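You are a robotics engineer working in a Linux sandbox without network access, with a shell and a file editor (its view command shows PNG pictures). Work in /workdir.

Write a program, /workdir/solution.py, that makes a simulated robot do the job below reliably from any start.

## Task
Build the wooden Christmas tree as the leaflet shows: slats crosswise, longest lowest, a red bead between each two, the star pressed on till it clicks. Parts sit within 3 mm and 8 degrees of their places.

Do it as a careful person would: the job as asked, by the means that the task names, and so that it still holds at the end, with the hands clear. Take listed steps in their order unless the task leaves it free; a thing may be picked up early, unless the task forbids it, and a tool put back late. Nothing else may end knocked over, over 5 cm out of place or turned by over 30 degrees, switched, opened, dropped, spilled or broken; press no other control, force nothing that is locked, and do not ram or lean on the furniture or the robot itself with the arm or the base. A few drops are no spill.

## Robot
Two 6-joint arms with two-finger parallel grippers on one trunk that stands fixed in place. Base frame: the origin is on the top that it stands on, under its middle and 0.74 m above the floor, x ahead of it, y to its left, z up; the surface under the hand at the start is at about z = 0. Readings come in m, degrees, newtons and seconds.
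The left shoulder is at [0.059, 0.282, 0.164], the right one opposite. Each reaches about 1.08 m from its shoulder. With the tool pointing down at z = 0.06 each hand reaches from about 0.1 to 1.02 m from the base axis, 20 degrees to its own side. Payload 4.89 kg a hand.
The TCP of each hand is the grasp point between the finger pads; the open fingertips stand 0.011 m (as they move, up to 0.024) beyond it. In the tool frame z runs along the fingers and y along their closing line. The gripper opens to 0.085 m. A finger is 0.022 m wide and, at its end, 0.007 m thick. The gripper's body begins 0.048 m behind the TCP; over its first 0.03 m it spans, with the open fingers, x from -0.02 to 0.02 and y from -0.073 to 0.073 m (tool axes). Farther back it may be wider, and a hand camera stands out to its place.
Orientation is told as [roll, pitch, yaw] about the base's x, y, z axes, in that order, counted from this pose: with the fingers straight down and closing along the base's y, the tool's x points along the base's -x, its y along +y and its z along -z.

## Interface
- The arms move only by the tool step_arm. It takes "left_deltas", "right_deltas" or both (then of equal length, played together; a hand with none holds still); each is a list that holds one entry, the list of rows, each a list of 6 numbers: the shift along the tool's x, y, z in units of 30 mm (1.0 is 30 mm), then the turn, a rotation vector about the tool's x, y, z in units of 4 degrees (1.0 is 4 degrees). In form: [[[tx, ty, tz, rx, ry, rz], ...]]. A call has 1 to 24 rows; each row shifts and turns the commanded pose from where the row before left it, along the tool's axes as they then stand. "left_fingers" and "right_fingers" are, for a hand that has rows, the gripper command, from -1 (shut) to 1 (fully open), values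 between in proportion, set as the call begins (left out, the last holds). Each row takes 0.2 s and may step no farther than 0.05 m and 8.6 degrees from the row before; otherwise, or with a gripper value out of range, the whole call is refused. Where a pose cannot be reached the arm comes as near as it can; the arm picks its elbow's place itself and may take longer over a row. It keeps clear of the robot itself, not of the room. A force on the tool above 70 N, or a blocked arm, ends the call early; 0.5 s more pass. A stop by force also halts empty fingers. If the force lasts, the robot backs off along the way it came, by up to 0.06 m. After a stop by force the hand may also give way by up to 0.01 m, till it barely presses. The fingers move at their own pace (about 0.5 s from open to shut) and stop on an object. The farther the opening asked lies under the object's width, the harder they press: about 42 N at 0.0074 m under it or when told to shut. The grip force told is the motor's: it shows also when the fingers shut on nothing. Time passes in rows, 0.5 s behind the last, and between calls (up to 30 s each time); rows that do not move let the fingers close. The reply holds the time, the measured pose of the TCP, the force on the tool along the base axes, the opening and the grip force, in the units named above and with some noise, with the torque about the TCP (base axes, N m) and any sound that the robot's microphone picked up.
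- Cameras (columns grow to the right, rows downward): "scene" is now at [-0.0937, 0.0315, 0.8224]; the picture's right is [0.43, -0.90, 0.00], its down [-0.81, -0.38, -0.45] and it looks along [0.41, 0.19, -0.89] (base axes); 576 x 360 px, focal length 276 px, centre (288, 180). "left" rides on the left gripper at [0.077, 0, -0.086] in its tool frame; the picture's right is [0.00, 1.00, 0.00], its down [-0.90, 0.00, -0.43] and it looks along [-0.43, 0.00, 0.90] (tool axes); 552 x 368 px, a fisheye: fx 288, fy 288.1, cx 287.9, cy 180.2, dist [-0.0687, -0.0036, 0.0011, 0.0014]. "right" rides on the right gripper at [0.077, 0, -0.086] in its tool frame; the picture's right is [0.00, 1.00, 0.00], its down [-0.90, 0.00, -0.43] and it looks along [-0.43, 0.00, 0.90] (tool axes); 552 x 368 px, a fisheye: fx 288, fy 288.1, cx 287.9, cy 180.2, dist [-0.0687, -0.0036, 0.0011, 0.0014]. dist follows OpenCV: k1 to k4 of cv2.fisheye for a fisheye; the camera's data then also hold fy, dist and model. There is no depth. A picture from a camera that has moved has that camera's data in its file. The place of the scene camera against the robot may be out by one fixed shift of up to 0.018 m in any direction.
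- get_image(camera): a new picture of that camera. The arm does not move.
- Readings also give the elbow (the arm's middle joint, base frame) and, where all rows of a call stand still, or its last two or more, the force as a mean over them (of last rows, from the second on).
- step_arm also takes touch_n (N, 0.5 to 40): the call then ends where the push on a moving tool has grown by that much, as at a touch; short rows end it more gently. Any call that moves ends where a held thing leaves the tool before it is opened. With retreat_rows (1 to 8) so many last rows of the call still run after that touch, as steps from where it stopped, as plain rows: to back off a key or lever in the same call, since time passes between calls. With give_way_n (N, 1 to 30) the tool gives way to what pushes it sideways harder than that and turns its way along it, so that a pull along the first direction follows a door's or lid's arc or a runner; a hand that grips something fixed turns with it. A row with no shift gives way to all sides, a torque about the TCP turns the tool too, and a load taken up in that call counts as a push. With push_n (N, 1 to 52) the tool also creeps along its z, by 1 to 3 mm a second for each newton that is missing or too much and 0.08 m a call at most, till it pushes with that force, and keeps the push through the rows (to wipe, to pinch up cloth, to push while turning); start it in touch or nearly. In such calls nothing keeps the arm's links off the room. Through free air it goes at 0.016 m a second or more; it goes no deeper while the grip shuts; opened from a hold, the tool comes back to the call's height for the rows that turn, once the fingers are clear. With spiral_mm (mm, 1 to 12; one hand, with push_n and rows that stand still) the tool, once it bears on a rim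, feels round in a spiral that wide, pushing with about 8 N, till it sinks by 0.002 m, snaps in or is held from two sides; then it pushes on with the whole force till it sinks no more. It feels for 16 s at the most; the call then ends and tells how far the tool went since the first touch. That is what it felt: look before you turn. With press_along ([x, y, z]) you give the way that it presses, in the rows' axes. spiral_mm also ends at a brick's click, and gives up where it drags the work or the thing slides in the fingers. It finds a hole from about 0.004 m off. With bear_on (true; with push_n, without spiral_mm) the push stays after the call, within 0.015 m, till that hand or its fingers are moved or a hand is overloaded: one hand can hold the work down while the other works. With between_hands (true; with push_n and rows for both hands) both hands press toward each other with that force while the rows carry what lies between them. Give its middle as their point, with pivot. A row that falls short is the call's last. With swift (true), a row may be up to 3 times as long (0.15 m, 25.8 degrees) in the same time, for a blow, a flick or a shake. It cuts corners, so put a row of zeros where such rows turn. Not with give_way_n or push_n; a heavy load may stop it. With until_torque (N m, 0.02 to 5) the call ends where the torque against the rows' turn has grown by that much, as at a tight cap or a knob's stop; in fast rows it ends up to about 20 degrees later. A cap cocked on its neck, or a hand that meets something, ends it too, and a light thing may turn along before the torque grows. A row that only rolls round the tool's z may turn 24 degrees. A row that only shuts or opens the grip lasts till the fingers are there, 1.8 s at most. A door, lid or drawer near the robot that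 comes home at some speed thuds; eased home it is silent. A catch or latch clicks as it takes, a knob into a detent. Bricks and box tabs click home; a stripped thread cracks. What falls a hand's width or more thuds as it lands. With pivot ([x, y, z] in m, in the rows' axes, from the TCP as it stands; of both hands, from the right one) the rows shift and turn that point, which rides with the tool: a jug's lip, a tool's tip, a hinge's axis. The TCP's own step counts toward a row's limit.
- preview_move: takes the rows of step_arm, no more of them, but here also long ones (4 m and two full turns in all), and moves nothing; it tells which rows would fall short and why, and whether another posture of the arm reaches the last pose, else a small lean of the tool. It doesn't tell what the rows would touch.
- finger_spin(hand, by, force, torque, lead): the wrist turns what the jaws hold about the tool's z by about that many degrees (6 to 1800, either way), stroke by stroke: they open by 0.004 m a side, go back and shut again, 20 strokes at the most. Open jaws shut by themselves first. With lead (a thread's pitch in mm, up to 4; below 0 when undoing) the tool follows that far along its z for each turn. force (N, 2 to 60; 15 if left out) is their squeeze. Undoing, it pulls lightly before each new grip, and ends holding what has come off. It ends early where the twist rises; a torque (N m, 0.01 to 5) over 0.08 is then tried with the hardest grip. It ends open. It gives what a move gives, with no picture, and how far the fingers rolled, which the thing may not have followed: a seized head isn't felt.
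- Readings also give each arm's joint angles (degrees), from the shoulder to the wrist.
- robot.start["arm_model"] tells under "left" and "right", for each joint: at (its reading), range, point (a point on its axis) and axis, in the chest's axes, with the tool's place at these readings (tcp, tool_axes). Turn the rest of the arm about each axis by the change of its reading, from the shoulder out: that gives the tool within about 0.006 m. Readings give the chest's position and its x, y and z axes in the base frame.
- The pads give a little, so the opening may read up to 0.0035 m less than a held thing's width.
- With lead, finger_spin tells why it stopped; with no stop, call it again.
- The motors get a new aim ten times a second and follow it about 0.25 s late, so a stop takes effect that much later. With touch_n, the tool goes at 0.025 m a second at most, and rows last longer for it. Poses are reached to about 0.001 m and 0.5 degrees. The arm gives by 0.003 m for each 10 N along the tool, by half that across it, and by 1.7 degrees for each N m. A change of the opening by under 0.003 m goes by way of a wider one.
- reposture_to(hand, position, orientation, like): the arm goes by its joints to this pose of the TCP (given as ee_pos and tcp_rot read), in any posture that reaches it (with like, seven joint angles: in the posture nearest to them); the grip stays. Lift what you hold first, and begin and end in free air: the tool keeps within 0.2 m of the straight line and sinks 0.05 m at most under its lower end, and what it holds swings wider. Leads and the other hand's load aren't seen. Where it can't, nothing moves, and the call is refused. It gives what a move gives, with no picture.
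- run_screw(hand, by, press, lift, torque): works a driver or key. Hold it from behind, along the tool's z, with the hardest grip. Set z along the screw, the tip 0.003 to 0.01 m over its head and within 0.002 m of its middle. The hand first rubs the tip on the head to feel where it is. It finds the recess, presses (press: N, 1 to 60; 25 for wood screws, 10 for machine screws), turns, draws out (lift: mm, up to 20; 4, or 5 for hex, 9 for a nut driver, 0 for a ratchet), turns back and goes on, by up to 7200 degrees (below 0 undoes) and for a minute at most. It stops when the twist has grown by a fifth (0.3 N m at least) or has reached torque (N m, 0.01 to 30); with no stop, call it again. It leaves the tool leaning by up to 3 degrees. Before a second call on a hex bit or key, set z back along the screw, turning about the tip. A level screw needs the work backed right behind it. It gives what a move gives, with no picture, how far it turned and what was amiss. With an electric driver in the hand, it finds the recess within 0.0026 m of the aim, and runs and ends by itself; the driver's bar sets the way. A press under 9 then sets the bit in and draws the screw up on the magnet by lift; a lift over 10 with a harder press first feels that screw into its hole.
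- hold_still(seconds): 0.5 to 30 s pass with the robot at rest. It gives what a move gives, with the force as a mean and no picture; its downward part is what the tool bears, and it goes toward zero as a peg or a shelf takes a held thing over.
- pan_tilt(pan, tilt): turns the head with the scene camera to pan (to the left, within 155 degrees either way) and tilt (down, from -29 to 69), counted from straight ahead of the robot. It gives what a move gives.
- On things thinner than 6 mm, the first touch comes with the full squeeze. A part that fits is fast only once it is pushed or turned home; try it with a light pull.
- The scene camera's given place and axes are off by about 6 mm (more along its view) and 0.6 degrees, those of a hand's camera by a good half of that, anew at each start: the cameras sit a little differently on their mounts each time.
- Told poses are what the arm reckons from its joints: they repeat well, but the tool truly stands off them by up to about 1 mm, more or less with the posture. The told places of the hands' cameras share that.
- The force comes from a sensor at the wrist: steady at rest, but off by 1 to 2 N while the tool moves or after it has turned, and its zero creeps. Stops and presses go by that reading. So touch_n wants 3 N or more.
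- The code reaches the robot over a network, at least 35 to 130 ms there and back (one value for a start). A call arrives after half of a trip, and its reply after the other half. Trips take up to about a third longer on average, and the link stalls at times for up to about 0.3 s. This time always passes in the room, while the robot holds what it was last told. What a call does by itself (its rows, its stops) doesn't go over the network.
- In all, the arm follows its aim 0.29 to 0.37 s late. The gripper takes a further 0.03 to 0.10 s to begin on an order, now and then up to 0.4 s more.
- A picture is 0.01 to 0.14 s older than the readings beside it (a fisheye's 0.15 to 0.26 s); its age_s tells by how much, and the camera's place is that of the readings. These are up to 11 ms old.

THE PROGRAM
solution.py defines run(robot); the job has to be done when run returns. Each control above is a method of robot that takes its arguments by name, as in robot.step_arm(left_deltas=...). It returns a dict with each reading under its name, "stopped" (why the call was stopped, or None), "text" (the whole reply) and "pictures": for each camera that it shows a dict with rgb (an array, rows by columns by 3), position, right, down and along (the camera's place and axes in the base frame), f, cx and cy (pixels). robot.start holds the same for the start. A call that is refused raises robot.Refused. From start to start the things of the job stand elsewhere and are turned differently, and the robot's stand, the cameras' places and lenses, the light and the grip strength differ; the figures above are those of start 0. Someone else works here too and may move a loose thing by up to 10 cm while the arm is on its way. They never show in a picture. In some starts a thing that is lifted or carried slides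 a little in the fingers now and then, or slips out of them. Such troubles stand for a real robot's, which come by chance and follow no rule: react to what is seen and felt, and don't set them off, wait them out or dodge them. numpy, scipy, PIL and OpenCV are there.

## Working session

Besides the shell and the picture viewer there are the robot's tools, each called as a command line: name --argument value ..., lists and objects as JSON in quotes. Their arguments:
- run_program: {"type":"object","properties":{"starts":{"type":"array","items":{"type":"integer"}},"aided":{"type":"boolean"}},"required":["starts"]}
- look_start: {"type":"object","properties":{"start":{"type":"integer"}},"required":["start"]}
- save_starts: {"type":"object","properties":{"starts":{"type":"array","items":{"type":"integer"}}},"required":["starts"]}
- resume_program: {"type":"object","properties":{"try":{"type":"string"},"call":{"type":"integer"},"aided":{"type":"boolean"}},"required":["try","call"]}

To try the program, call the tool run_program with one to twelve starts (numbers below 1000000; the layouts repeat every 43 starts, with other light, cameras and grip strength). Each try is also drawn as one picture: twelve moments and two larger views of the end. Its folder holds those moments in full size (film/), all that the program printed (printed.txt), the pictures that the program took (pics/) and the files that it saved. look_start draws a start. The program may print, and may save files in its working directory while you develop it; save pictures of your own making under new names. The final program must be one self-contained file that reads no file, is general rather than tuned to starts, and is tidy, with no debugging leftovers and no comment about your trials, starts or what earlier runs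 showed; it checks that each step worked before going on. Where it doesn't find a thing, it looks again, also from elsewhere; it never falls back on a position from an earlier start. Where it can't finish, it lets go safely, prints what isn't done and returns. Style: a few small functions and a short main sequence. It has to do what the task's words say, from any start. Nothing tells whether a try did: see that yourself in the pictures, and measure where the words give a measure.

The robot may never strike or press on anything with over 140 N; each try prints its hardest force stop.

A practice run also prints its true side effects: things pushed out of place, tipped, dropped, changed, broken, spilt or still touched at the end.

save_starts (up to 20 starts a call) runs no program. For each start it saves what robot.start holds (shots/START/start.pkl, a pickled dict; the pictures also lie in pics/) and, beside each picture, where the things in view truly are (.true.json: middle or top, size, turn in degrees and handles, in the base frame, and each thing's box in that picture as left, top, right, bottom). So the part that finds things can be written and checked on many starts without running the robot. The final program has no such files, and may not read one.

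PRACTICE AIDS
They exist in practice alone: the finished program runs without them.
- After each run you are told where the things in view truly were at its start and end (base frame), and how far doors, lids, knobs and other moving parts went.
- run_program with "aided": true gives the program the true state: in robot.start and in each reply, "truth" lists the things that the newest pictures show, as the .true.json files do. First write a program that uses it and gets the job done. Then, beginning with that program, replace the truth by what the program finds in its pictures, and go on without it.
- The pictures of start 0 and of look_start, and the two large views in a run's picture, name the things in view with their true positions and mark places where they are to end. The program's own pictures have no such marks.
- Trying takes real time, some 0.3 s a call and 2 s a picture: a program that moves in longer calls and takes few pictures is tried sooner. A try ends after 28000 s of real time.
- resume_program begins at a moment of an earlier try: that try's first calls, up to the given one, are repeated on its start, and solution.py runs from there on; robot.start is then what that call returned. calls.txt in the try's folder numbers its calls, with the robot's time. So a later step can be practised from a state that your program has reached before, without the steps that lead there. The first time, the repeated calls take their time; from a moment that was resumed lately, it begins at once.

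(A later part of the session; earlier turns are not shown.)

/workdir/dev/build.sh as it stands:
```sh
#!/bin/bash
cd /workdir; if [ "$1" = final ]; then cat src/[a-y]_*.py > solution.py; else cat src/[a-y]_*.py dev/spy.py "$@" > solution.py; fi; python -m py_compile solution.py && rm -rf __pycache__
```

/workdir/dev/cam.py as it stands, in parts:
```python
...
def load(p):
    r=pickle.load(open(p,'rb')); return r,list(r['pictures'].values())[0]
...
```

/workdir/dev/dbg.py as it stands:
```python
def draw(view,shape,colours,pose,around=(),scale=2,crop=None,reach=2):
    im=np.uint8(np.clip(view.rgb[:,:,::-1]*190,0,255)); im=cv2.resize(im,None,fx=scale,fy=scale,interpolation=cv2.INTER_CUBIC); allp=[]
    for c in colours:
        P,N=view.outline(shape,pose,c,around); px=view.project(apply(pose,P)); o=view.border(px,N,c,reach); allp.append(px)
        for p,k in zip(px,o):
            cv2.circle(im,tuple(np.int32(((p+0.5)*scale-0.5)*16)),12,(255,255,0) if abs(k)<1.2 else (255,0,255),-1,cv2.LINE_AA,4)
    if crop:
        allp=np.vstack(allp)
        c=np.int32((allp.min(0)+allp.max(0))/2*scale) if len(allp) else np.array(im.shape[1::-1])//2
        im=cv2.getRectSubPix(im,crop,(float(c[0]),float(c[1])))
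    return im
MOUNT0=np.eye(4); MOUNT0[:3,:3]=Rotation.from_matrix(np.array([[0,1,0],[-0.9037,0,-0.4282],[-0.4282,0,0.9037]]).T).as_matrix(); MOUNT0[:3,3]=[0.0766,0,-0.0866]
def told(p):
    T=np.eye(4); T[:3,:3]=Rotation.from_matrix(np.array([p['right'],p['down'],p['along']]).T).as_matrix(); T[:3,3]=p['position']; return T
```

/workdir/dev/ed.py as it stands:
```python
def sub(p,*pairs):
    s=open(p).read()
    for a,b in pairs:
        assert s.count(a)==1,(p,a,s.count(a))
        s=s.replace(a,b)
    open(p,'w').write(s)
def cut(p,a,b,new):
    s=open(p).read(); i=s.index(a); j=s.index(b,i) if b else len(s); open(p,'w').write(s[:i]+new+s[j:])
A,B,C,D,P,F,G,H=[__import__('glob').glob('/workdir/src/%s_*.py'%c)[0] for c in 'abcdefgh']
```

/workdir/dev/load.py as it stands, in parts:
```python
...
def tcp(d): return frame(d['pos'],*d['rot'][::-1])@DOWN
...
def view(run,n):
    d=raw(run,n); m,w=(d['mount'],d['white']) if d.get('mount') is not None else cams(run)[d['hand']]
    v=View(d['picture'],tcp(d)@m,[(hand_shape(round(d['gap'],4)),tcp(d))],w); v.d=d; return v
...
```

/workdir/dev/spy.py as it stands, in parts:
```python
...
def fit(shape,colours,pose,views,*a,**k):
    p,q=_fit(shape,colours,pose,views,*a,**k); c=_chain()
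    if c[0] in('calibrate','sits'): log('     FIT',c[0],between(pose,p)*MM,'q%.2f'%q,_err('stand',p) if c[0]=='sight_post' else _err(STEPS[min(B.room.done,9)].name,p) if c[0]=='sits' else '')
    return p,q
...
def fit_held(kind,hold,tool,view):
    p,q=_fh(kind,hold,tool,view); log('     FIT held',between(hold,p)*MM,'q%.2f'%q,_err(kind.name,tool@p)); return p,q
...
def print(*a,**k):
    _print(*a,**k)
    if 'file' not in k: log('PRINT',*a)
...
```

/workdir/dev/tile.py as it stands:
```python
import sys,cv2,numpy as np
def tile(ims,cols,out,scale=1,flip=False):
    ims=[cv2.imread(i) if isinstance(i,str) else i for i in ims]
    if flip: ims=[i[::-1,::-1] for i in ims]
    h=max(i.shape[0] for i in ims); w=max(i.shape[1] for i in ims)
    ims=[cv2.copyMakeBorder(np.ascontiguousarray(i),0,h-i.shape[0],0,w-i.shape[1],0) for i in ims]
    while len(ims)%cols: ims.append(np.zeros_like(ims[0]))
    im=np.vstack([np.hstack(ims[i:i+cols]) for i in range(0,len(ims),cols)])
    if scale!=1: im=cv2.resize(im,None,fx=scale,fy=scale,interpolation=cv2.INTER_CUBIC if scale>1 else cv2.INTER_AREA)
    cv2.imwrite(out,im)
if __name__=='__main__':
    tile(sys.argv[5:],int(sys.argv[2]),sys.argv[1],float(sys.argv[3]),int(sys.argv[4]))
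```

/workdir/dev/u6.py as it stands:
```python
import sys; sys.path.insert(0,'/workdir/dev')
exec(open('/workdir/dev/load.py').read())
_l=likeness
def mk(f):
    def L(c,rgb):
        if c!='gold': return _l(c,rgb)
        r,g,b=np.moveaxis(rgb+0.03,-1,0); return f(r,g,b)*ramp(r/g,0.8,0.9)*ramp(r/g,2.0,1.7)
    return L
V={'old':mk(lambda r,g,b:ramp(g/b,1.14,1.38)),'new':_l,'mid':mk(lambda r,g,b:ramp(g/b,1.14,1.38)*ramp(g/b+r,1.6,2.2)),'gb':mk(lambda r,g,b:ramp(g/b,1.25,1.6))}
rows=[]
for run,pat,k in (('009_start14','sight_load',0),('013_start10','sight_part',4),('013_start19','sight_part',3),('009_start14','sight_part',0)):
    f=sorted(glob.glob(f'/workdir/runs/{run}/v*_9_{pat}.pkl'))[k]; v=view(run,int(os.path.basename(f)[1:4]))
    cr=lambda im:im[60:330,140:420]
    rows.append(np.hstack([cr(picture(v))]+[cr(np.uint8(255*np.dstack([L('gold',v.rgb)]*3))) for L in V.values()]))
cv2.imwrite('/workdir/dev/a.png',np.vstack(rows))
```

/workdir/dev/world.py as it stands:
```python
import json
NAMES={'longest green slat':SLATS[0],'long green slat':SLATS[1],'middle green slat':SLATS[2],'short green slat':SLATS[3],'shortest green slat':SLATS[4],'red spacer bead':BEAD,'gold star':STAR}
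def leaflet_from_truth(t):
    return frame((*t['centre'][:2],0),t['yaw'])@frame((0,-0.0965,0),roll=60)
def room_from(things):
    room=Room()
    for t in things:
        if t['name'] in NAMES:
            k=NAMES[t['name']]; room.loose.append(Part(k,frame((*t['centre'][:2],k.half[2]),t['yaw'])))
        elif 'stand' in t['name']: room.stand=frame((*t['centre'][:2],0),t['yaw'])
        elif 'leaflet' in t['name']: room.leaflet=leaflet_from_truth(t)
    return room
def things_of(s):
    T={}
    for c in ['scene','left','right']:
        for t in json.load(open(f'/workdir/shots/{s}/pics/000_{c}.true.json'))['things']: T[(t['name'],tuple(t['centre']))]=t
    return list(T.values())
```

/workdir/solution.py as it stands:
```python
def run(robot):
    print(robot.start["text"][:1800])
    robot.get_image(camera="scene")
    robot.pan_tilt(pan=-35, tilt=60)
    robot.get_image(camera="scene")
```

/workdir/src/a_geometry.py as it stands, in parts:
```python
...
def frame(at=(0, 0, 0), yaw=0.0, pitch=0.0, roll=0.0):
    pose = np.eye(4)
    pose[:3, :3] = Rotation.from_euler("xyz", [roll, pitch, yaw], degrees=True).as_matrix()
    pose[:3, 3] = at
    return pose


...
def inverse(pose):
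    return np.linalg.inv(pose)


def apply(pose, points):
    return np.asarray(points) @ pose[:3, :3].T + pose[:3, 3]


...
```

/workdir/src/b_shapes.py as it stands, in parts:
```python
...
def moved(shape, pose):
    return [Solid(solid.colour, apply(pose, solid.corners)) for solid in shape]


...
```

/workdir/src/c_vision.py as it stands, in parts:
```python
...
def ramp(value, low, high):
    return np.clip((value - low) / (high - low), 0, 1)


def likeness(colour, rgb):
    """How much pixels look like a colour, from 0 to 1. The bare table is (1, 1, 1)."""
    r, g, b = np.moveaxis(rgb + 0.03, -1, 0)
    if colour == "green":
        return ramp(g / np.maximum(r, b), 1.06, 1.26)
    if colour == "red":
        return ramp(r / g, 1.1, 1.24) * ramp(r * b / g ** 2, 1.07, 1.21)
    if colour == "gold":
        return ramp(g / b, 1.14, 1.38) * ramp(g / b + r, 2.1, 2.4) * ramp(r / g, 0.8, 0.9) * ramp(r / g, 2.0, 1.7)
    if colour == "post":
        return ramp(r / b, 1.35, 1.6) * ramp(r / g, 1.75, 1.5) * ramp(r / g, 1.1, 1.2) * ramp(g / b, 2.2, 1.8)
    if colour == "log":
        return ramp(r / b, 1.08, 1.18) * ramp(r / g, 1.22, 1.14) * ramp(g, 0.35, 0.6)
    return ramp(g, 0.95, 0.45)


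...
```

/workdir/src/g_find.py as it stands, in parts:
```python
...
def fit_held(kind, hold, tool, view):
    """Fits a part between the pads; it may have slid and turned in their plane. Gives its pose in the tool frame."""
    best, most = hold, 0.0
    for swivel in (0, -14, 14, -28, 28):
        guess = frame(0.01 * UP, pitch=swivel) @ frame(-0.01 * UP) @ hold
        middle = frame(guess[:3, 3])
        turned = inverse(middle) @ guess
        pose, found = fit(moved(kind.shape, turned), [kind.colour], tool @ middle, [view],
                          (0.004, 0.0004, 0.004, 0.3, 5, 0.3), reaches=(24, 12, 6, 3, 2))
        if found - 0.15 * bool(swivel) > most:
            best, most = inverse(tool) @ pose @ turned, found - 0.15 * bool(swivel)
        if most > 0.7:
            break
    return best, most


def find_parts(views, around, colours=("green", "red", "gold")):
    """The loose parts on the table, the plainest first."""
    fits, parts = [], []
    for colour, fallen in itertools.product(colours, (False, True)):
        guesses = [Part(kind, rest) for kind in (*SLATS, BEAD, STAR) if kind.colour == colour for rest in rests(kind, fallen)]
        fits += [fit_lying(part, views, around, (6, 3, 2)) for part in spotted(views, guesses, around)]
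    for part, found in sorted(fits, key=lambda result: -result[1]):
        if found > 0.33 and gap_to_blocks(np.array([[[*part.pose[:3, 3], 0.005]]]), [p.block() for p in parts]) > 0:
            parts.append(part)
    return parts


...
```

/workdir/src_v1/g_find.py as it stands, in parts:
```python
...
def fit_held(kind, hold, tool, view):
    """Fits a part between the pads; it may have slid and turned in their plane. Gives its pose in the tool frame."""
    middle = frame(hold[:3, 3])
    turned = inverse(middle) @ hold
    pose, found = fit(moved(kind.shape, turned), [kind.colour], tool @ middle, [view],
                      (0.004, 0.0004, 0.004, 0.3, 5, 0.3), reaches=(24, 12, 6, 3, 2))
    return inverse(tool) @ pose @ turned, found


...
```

View /workdir/dev/a.png

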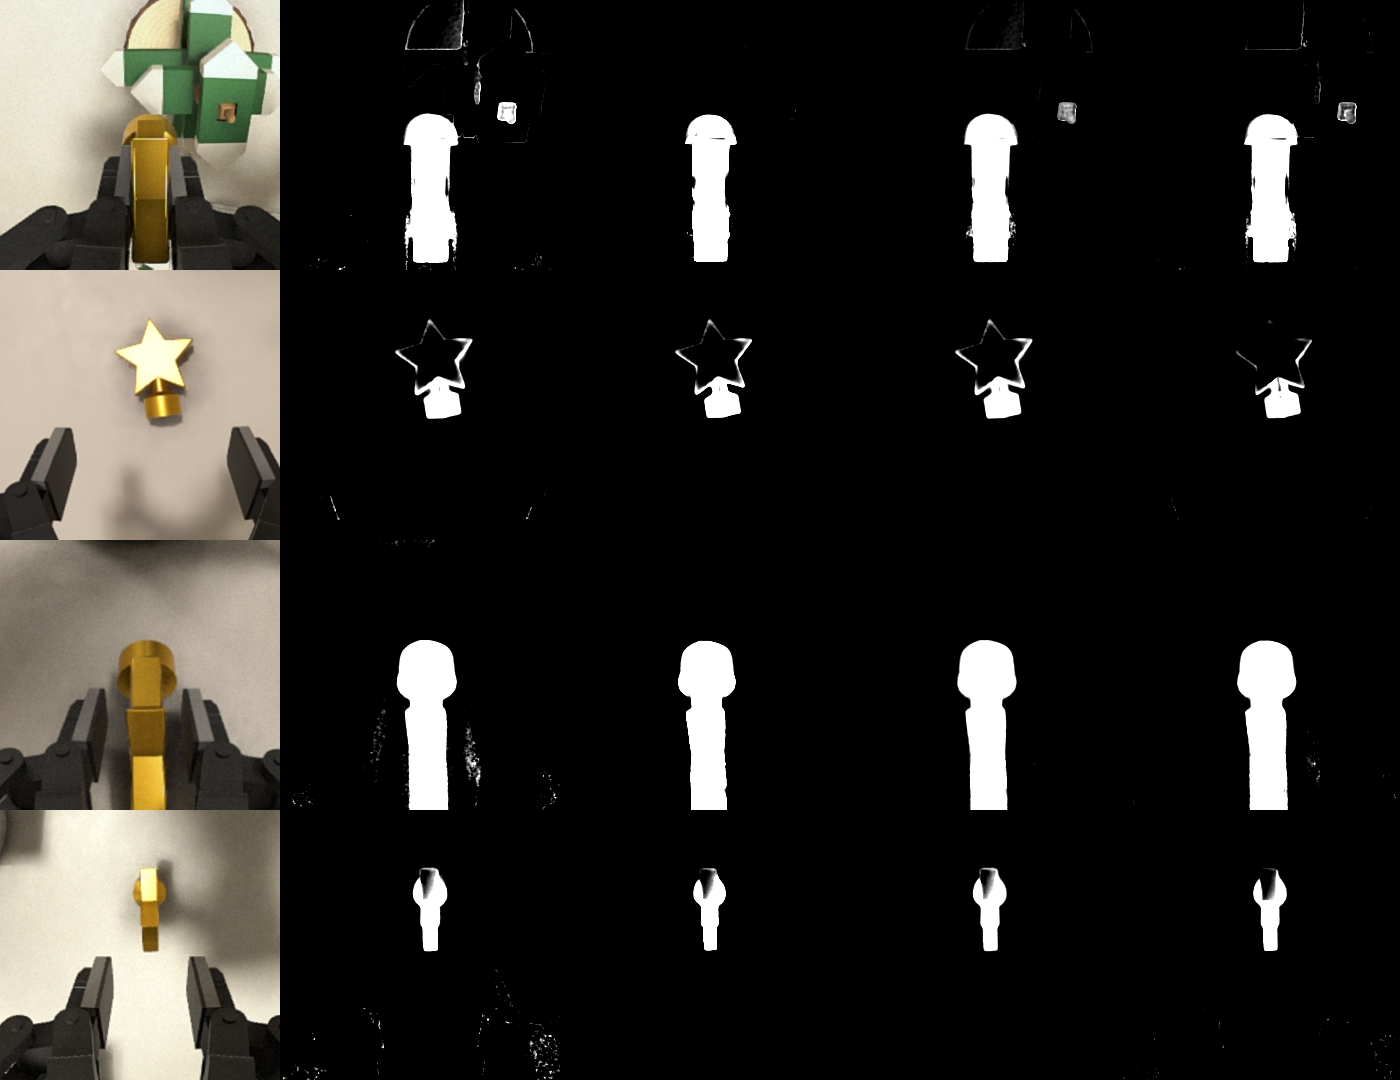

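```bash
cd /workdir && export OMP_NUM_THREADS=1 && cat > dev/u7.py <<'EOF'
import sys; sys.path.insert(0,'/workdir/dev')
exec(open('/workdir/dev/u6.py').read().split('rows=[]')[0])
fs=sorted(glob.glob('/workdir/runs/0[01][0-9]_start*/v*_9_sight_load.pkl'))
for f in fs[int(sys.argv[1])::2]:
    run=f.split('/')[-2]
    try: v=view(run,int(os.path.basename(f)[1:4]))
    except Exception as e: continue
    if v.d.get('hold') is None: continue
    T=[t for t in v.d['truth'] if 'star' in t['name']]
    out=[]
    for nm,L in V.items():
        likeness=L; h,q=fit_held(STAR,v.d['hold'],tcp(v.d),v); p=tcp(v.d)@h
        out.append('%s %.2f e%.1f'%(nm,q,1000*np.linalg.norm(p[:3,3]-T[0]['centre']) if T else -1))
    print(run,os.path.basename(f)[:4],'tilt',T and T[0]['tilt'],' | '.join(out),flush=True)
EOF
(python dev/u7.py 0 > /tmp/o0 & python dev/u7.py 1 > /tmp/o1; wait); cat /tmp/o0 /tmp/o1 | sort
```

```text
008_start3 v056 tilt 0 old 0.96 e1.7 | new 0.93 e1.7 | mid 0.96 e1.7 | gb 0.96 e1.7
008_start3 v057 tilt 0 old 0.69 e1.4 | new 0.65 e1.4 | mid 0.65 e1.3 | gb 0.68 e1.3
008_start3 v058 tilt 0 old 0.75 e4.0 | new 0.64 e4.4 | mid 0.76 e4.1 | gb 0.71 e4.1
008_start3 v059 tilt 1 old 0.79 e3.8 | new 0.73 e3.7 | mid 0.71 e3.7 | gb 0.74 e3.7
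008_start3 v060 tilt 1 old 0.93 e3.5 | new 0.93 e3.5 | mid 0.93 e3.5 | gb 0.93 e3.5
008_start3 v061 tilt 1 old 0.77 e3.3 | new 0.72 e3.2 | mid 0.59 e7.2 | gb 0.69 e3.2
008_start3 v062 tilt 1 old 0.97 e3.5 | new 0.83 e3.6 | mid 0.97 e3.5 | gb 0.97 e3.5
008_start5 v070 tilt 0 old 0.73 e1.2 | new 0.72 e1.2 | mid 0.72 e1.2 | gb 0.73 e1.3
008_start5 v071 tilt 0 old 0.73 e0.9 | new 0.72 e0.8 | mid 0.73 e0.9 | gb 0.72 e0.8
008_start5 v072 tilt 0 old 0.87 e3.0 | new 0.80 e3.1 | mid 0.85 e2.9 | gb 0.79 e3.0
008_start5 v073 tilt 0 old 0.84 e2.7 | new 0.81 e2.6 | mid 0.84 e2.7 | gb 0.85 e2.7
008_start5 v074 tilt 1 old 0.85 e2.5 | new 0.79 e2.7 | mid 0.83 e2.5 | gb 0.84 e2.5
008_start5 v075 tilt 1 old 0.78 e3.1 | new 0.81 e3.1 | mid 0.79 e3.2 | gb 0.75 e3.1
008_start5 v076 tilt 2 old 0.92 e1.8 | new 0.81 e2.0 | mid 0.92 e1.8 | gb 0.91 e1.8
009_start1 v055 tilt 0 old 0.83 e0.7 | new 0.87 e0.8 | mid 0.94 e0.8 | gb 0.94 e0.8
009_start1 v056 tilt 0 old 0.90 e0.8 | new 0.55 e0.4 | mid 0.91 e0.7 | gb 0.85 e0.7
009_start11 v060 tilt 0 old 0.98 e1.0 | new 0.84 e1.0 | mid 0.98 e1.0 | gb 0.98 e1.0
009_start11 v061 tilt 0 old 0.95 e1.5 | new 0.88 e1.5 | mid 0.95 e1.5 | gb 0.95 e1.7
009_start12 v068 tilt 0 old 0.95 e2.5 | new 0.89 e2.6 | mid 0.96 e2.5 | gb 0.95 e2.5
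009_start12 v069 tilt 0 old 0.84 e2.3 | new 0.83 e2.3 | mid 0.84 e2.1 | gb 0.84 e2.4
009_start14 v064 tilt 0 old 0.86 e0.8 | new 0.33 e5.0 | mid 0.78 e0.9 | gb 0.59 e5.1
009_start14 v065 tilt 0 old 0.93 e1.6 | new 0.80 e1.4 | mid 0.92 e1.6 | gb 0.93 e1.6
009_start16 v081 tilt 1 old 0.97 e1.4 | new 0.84 e1.4 | mid 0.97 e1.4 | gb 0.97 e1.4
009_start16 v082 tilt 1 old 0.58 e1.5 | new 0.70 e1.4 | mid 0.74 e1.5 | gb 0.72 e1.5
009_start2 v070 tilt 0 old 0.84 e2.9 | new 0.80 e2.9 | mid 0.84 e2.9 | gb 0.84 e2.9
009_start2 v071 tilt 0 old 0.71 e1.6 | new 0.75 e0.7 | mid 0.87 e0.7 | gb 0.87 e0.7
009_start2 v072 tilt 0 old 0.96 e0.9 | new 0.87 e0.9 | mid 0.96 e0.9 | gb 0.92 e0.9
009_start2 v073 tilt 0 old 0.77 e1.0 | new 0.74 e1.0 | mid 0.77 e1.0 | gb 0.77 e1.0
009_start4 v064 tilt 0 old 0.95 e2.2 | new 0.90 e2.2 | mid 0.95 e2.2 | gb 0.91 e2.2
009_start4 v065 tilt 1 old 0.66 e0.9 | new 0.65 e1.0 | mid 0.80 e0.7 | gb 0.62 e1.1
009_start6 v064 tilt 1 old 0.86 e2.0 | new 0.81 e2.2 | mid 0.86 e2.0 | gb 0.87 e2.1
009_start6 v065 tilt 0 old 0.97 e1.8 | new 0.85 e1.9 | mid 0.97 e1.8 | gb 0.76 e1.9
009_start7 v059 tilt 0 old 0.94 e0.7 | new 0.69 e0.7 | mid 0.94 e0.7 | gb 0.94 e0.7
009_start7 v060 tilt 0 old 0.86 e1.6 | new 0.65 e1.7 | mid 0.86 e1.6 | gb 0.87 e1.8
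012_start18 v120 tilt 0 old 0.92 e0.7 | new 0.76 e0.7 | mid 0.90 e0.7 | gb 0.65 e0.8
012_start18 v121 tilt 0 old 0.96 e0.8 | new 0.91 e0.8 | mid 0.96 e0.8 | gb 0.97 e0.8
012_start5 v127 tilt 1 old 0.92 e0.9 | new 0.86 e1.0 | mid 0.92 e0.9 | gb 0.91 e1.0
012_start5 v128 tilt 0 old 0.97 e1.5 | new 0.97 e1.5 | mid 0.97 e1.5 | gb 0.97 e1.5
013_start15 v111 tilt 0 old 0.93 e0.9 | new 0.93 e1.0 | mid 0.93 e0.9 | gb 0.93 e0.9
013_start15 v112 tilt 0 old 0.96 e1.9 | new 0.87 e1.9 | mid 0.96 e1.9 | gb 0.96 e1.9
013_start17 v117 tilt 27 old 0.29 e15.7 | new 0.27 e15.7 | mid 0.30 e15.7 | gb 0.31 e15.7
013_start17 v118 tilt 27 old 0.28 e16.0 | new 0.29 e15.9 | mid 0.28 e16.0 | gb 0.28 e15.6
013_start17 v127 tilt 102 old 0.21 e8.6 | new 0.24 e8.6 | mid 0.22 e8.6 | gb 0.21 e8.6
013_start17 v136 tilt 1 old 0.68 e0.3 | new 0.71 e0.4 | mid 0.70 e0.4 | gb 0.71 e3.2
013_start17 v145 tilt 0 old 0.93 e1.7 | new 0.88 e1.7 | mid 0.93 e1.7 | gb 0.93 e1.7
013_start17 v146 tilt 0 old 0.59 e1.9 | new 0.60 e2.0 | mid 0.60 e1.9 | gb 0.56 e2.0
013_start7 v123 tilt 0 old 0.84 e1.8 | new 0.83 e1.9 | mid 0.84 e1.7 | gb 0.84 e1.7
013_start7 v124 tilt 0 old 0.11 e4.3 | new 0.52 e1.9 | mid 0.41 e1.4 | gb 0.31 e1.6
013_start7 v125 tilt 0 old 0.94 e0.5 | new 0.94 e0.5 | mid 0.94 e0.5 | gb 0.94 e0.5
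013_start7 v134 tilt 0 old 0.95 e0.6 | new 0.62 e0.5 | mid 0.95 e0.6 | gb 0.96 e0.6
013_start7 v135 tilt 0 old 0.98 e1.8 | new 0.64 e1.8 | mid 0.98 e1.8 | gb 0.98 e1.8
013_start8 v079 tilt 0 old 0.96 e1.7 | new 0.88 e1.7 | mid 0.93 e1.6 | gb 0.92 e1.7
013_start8 v088 tilt 103 old 0.50 e1.3 | new 0.52 e2.0 | mid 0.53 e1.5 | gb 0.50 e1.7
013_start8 v097 tilt 4 old 0.18 e2.1 | new 0.20 e1.2 | mid 0.18 e0.9 | gb 0.17 e1.8
013_start8 v106 tilt 0 old 0.96 e1.4 | new 0.81 e1.5 | mid 0.96 e1.4 | gb 0.96 e1.4
013_start8 v107 tilt 0 old 0.81 e1.1 | new 0.53 e1.7 | mid 0.89 e0.9 | gb 0.80 e1.1
```

```bash
cd /workdir && cat > /tmp/st.py <<'EOF'
import re,glob,os
for d in sorted(glob.glob('/workdir/runs/0*')):
    if not os.path.exists(d+'/log.txt'): continue
    step=''
    for l in open(d+'/log.txt'):
        if l.startswith('STEP'): step=' '.join(l.split()[1:5])+' RELAY'*('RELAY' in l)
        m=re.search(r'FIT held \[([^\]]*)\] q([\d.]+)(.*)',l)
        if m:
            v=[float(x) for x in m.group(1).split()]
            if abs(v[0])>2.5 or abs(v[2])>2.5 or abs(v[4])>3 or float(m.group(2))<0.45: print(os.path.basename(d),step,v[0],v[2],v[4],'q',m.group(2),m.group(3))
EOF
python /tmp/st.py | cut -c1-150; grep -B12 -m1 "q0.29" runs/013_start17/log.txt | cut -c1-200
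```

```text
008_start5 4 middle slat right -1.1 -3.5 1.3 q 0.96  ERR [ 0.  -0.1  0.8] yaw -0.0 tilt 1.4/1
009_start0 0 longest slat right -0.2 -5.6 1.7 q 0.89  ERR [ 0.4 -0.3 -0.2] yaw -0.3 tilt 1.9/2
009_start0 6 short slat right -0.4 -5.6 3.0 q 0.85  ERR [-0.1 -0.9 -0. ] yaw -0.2 tilt 2.8/3
009_start1 0 longest slat left -0.3 -2.6 1.4 q 0.92  ERR [ 0.  -0.  -0.5] yaw 0.2 tilt 1.4/1
009_start1 1 bead left polar -0.2 -6.9 -1.9 q 0.96  ERR [0.2 0.1 0.1] yaw 0.0 tilt 2.6/3
009_start1 8 shortest slat left -1.3 -2.7 -1.7 q 0.87  ERR [ 1.3 -0.6 -0.6] yaw -0.5 tilt 1.3/1
009_start14 2 long slat left -1.3 24.8 -18.3 q 0.94  ERR [-0.3  1.6 -0.4] yaw 0.2 tilt 18.4/19
009_start14 7 bead right polar -0.6 -10.0 4.7 q 0.77  ERR [0.4 0.2 0.9] yaw 0.0 tilt 5.3/5
009_start14 8 shortest slat right -0.9 -6.6 -7.7 q 0.71  ERR [ 2.1  0.7 -0.9] yaw 0.3 tilt 7.9/8
009_start15 1 bead right polar 3.0 -0.9 0.5 q 0.92  ERR [0.1 0.4 0.2] yaw 0.0 tilt 0.6/0
009_start16 1 bead right polar 0.2 -2.6 0.8 q 0.88  ERR [0.6 0.2 0.1] yaw 0.0 tilt 1.7/2
009_start16 2 long slat left -1.7 -4.5 -0.7 q 0.88  ERR [ 0.4 -0.3 -0.6] yaw 0.2 tilt 0.3/0
009_start16 4 middle slat left -0.3 -4.1 -3.1 q 0.88  ERR [ 1.5 -0.6 -0.1] yaw 0.6 tilt 3.1/4
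009_start18 4 middle slat left -0.5 -3.3 3.0 q 0.96  ERR [ 0.3 -0.  -0.4] yaw 0.5 tilt 2.9/3
009_start2 6 short slat left -0.0 -2.6 -0.7 q 0.96  ERR [ 1.2  0.5 -1.2] yaw 0.2 tilt 0.4/1
009_start2 8 shortest slat right 0.6 -2.6 1.0 q 0.71  ERR [-0.3 -0.2 -0. ] yaw -0.0 tilt 1.1/1
009_start2 9 star left polar 1.0 -3.3 -0.7 q 0.84  ERR [-0.2 -0.2  2.9] yaw 0.5 tilt 0.8/0
009_start2 9 star left polar 0.2 -5.8 1.4 q 0.96  ERR [-0.9  0.1 -0.1] yaw -0.5 tilt 1.6/0
009_start2 9 star left polar 0.4 -3.8 0.8 q 0.77  ERR [-0.9  0.  -0.4] yaw -0.5 tilt 1.9/0
009_start4 2 long slat left -0.6 -9.6 8.7 q 0.91  ERR [ 0.7 -0.3  0.6] yaw 0.3 tilt 9.0/9
009_start4 4 middle slat left 0.4 -4.6 -3.7 q 0.84  ERR [ 1.2 -0.8 -0.1] yaw -0.3 tilt 3.8/4
012_start0 0 longest slat right -0.3 -5.2 1.3 q 0.91  ERR [-0.4 -0.2  0.2] yaw -0.1 tilt 1.6/1
012_start5 2 long slat left 0.4 -6.8 5.2 q 0.86  ERR [2.4 0.8 0.1] yaw 0.5 tilt 5.1/6
012_start5 2 long slat left -0.3 -3.2 3.4 q 0.95  ERR [-1.2  2.1 -0.1] yaw 0.2 tilt 3.6/4
013_start0 4 middle slat left 0.6 -4.5 2.0 q 0.90  ERR [ 0.9 -0.1 -1.5] yaw -0.6 tilt 1.9/2
013_start10 5 bead right open -0.6 1.5 -3.8 q 0.73  ERR [-0.1  0.5  0. ] yaw 0.0 tilt 3.7/5
013_start17 2 long slat left -0.4 -4.5 3.2 q 0.94  ERR [-0.4 -0.7 -0.1] yaw -0.2 tilt 3.4/4
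013_start17 7 bead left open -0.0 -2.7 0.0 q 0.93  ERR [ 0.3 -0.  -0.9] yaw 0.0 tilt 0.7/1
013_start17 9 star right open 3.1 -0.6 -2.9 q 0.29  ERR [10.4  1.  11.8] yaw 0.1 tilt 3.1/27
013_start17 9 star right open 2.8 -0.5 -2.5 q 0.28  ERR [10.   0.2 12.5] yaw -0.0 tilt 2.2/27
013_start17 9 star right RELAY RELAY -0.0 -0.1 -0.1 q 0.20  ERR [-4.9  0.2  1.1] yaw 6.9 tilt 80.9/102
013_start19 2 long slat right 1.8 -6.2 4.9 q 0.96  ERR [ 0.2  1.  -0.5] yaw -0.1 tilt 4.9/5
013_start19 4 middle slat left -1.4 -2.6 3.0 q 0.95  ERR [-0.7  0.3  0.5] yaw -0.2 tilt 2.9/3
013_start7 9 star left open 0.7 0.3 0.2 q 0.04  ERR [ 0.7 -0.1 -0.4] yaw -0.0 tilt 0.2/0
013_start8 1 bead right open -0.5 -5.6 -0.7 q 0.88  ERR [ 0.  -0.2  0.2] yaw 0.0 tilt 0.6/1
013_start8 6 short slat right 0.1 -3.7 2.9 q 0.89  ERR [0.  0.8 0. ] yaw 0.1 tilt 2.6/3
013_start8 9 star left RELAY RELAY -0.4 4.1 0.3 q 0.50  ERR [ 1.1  0.1 -0.7] yaw -1.3 tilt 76.8/103
013_start8 9 star right RELAY RELAY 0.1 2.0 -0.1 q 0.18  ERR [-0.8  1.5  1.2] yaw 2.0 tilt 1.5/4
  #401 1000s l _step_arm n=23  p[470.5 284.4 772.9] r[  0 -60  -1] F[-0.1 -1.9 -0.5] g84.8  
  #402 1006s r _step_arm n=24 fingers=-0.2 p[ 416.7 -121.7  233.3] r[  0 -22  28] F[ 0.5 -1.2  0.5] g34.0  
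  #403 1007s r _step_arm n=4 fingers=-0.2 p[ 397.3 -102.9  151.8] r[  0 -15  32] F[ 0.8 -1.1  0.3] g34.0  
  #404 picture v115 sight_part
     FIT lying star [1.  0.1 0.  0.  0.  0.2] q0.92 ERR [0.3 0.2 0. ] yaw -0.2 tilt 0.0/0
  #405 1012s r _step_arm n=23 touch_n=6 p[423.6 -85.4  45.9] r[  0 -15  33] F[ 0.   0.6 -0.1] g34.0  
  #406 picture v116 sight_part
     FIT lying star [1.7 0.1 0.  0.  0.  0.2] q0.85 ERR [1.7 1.3 0. ] yaw -0.0 tilt 0.0/0
  #407 1014s r _step_arm n=3 fingers=-1 p[423.5 -85.4  45.9] r[  0 -15  33] F[-0.7  0.9 -0.4] g12.0  
  #408 1016s r _step_arm n=8  p[ 399.7 -100.9  153.2] r[  0 -15  33] F[-0.3  1.  -1.3] g12.0  
  #409 1020s r _step_arm n=15  p[398.2  25.8 295.4] r[  0 -15   3] F[ 0.6 -0.4 -2.3] g12.0  
  #410 picture v117 sight_load
     FIT held [ 3.1 -0.  -0.6 -0.  -2.9 -0. ] q0.29 ERR [10.4  1.  11.8] yaw 0.1 tilt 3.1/27
```

```bash
cd /workdir && export OMP_NUM_THREADS=1 && python - <<'EOF'
import sys; sys.path.insert(0,'/workdir/dev')
from ed import *
sub(C,('ramp(g / b + r, 2.1, 2.4)','ramp(g / b + r, 1.6, 2.2)'))
EOF
cat > dev/u8.py <<'EOF'
import sys; sys.path.insert(0,'/workdir/dev')
exec(open('/workdir/dev/load.py').read())
def one(kind,guess,tool,v,lee=(0.004,0.0004,0.004,0.3,5,0.3)):
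    middle=frame(guess[:3,3]); turned=inverse(middle)@guess
    pose,found=fit(moved(kind.shape,turned),[kind.colour],tool@middle,[v],lee,reaches=(24,12,6,3,2))
    return inverse(tool)@pose@turned,found
for run,n in (('013_start17',117),('013_start17',118),('013_start7',124),('008_start3',61),('009_start14',64)):
    v=view(run,n); tool=tcp(v.d); hold=v.d['hold']; T=[t for t in v.d['truth'] if 'star' in t['name']][0]
    print(run,n,'true centre in tool',apply(inverse(tool),T['centre'])*1000,'hold',hold[:3,3]*1000,'tilt',T['tilt'])
    for slide in (0,0.012):
        out=[]
        for sw in (-28,-14,0,14,28):
            h,q=one(STAR,frame(slide*UP,pitch=sw)@hold,tool,v); p=tool@h
            out.append('%d: q%.2f e%.1f t%.0f'%(sw,q,1000*np.linalg.norm(p[:3,3]-T['centre']),np.degrees(np.arccos(p[2,2]))))
        print('   ',slide,' | '.join(out))
EOF
python dev/u8.py
```

```text
013_start17 117 true centre in tool [11.8  -0.38 15.86] hold [1.55 0.   5.8 ] tilt 27
    0 -28: q0.15 e9.7 t20 | -14: q0.24 e12.4 t12 | 0: q0.30 e15.7 t3 | 14: q0.21 e19.6 t9 | 28: q0.14 e19.7 t24
    0.012 -28: q0.52 e6.1 t22 | -14: q0.49 e11.2 t15 | 0: q0.42 e14.4 t4 | 14: q0.20 e16.6 t8 | 28: q0.04 e12.0 t27
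013_start17 118 true centre in tool [11.79 -0.17 16.55] hold [1.55 0.   5.8 ] tilt 27
    0 -28: q0.15 e10.3 t20 | -14: q0.23 e13.1 t11 | 0: q0.28 e16.0 t2 | 14: q0.14 e19.6 t10 | 28: q0.01 e8.3 t31
    0.012 -28: q0.49 e6.0 t22 | -14: q0.49 e11.1 t14 | 0: q0.35 e13.9 t3 | 14: q0.06 e11.2 t4 | 28: q0.00 e7.0 t26
013_start7 124 true centre in tool [-2.92 -0.69  4.9 ] hold [-3.98  0.04  5.02] tilt 0
    0 -28: q0.23 e4.1 t26 | -14: q0.32 e2.4 t13 | 0: q0.41 e1.4 t0 | 14: q0.30 e3.2 t12 | 28: q0.00 e6.8 t23
    0.012 -28: q0.10 e9.8 t28 | -14: q0.26 e9.9 t12 | 0: q0.22 e9.6 t3 | 14: q0.34 e11.8 t14 | 28: q0.00 e14.7 t26
008_start3 61 true centre in tool [ 1.32 -0.51  2.3 ] hold [-0.23 -0.15  5.33] tilt 1
    0 -28: q0.00 e4.9 t27 | -14: q0.61 e4.5 t6 | 0: q0.53 e3.2 t0 | 14: q0.73 e5.9 t9 | 28: q0.42 e9.4 t21
    0.012 -28: q0.14 e15.1 t25 | -14: q0.21 e15.1 t10 | 0: q0.65 e13.5 t2 | 14: q0.82 e13.4 t8 | 28: q0.00 e13.8 t25
009_start14 64 true centre in tool [ 0.06 -0.63  5.4 ] hold [0. 0. 6.] tilt 0
    0 -28: q0.00 e4.1 t28 | -14: q0.28 e2.1 t11 | 0: q0.78 e0.9 t0 | 14: q0.80 e4.1 t8 | 28: q0.42 e8.4 t20
    0.012 -28: q0.00 e12.3 t26 | -14: q0.54 e12.0 t7 | 0: q0.66 e10.6 t2 | 14: q0.76 e10.3 t7 | 28: q0.00 e10.9 t25
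```

```bash
cd /workdir && python - <<'EOF'
import sys; sys.path.insert(0,'/workdir/dev')
from ed import *
cut(G,'    best, most = hold, 0.0\n    for swivel','\n\ndef find_parts','''    middle = frame(hold[:3, 3])
    turned = inverse(middle) @ hold
    pose, found = fit(moved(kind.shape, turned), [kind.colour], tool @ middle, [view],
                      (0.004, 0.0004, 0.004, 0.3, 5, 0.3), reaches=(24, 12, 6, 3, 2))
    return inverse(tool) @ pose @ turned, found
''')
EOF
sed -n '/^def fit_held/,/^def find_parts/p' src/g_find.py; dev/build.sh dev/drop.py
```

```text
def fit_held(kind, hold, tool, view):
    """Fits a part between the pads; it may have slid and turned in their plane. Gives its pose in the tool frame."""
    middle = frame(hold[:3, 3])
    turned = inverse(middle) @ hold
    pose, found = fit(moved(kind.shape, turned), [kind.colour], tool @ middle, [view],
                      (0.004, 0.0004, 0.004, 0.3, 5, 0.3), reaches=(24, 12, 6, 3, 2))
    return inverse(tool) @ pose @ turned, found


def find_parts(views, around, colours=("green", "red", "gold")):
```

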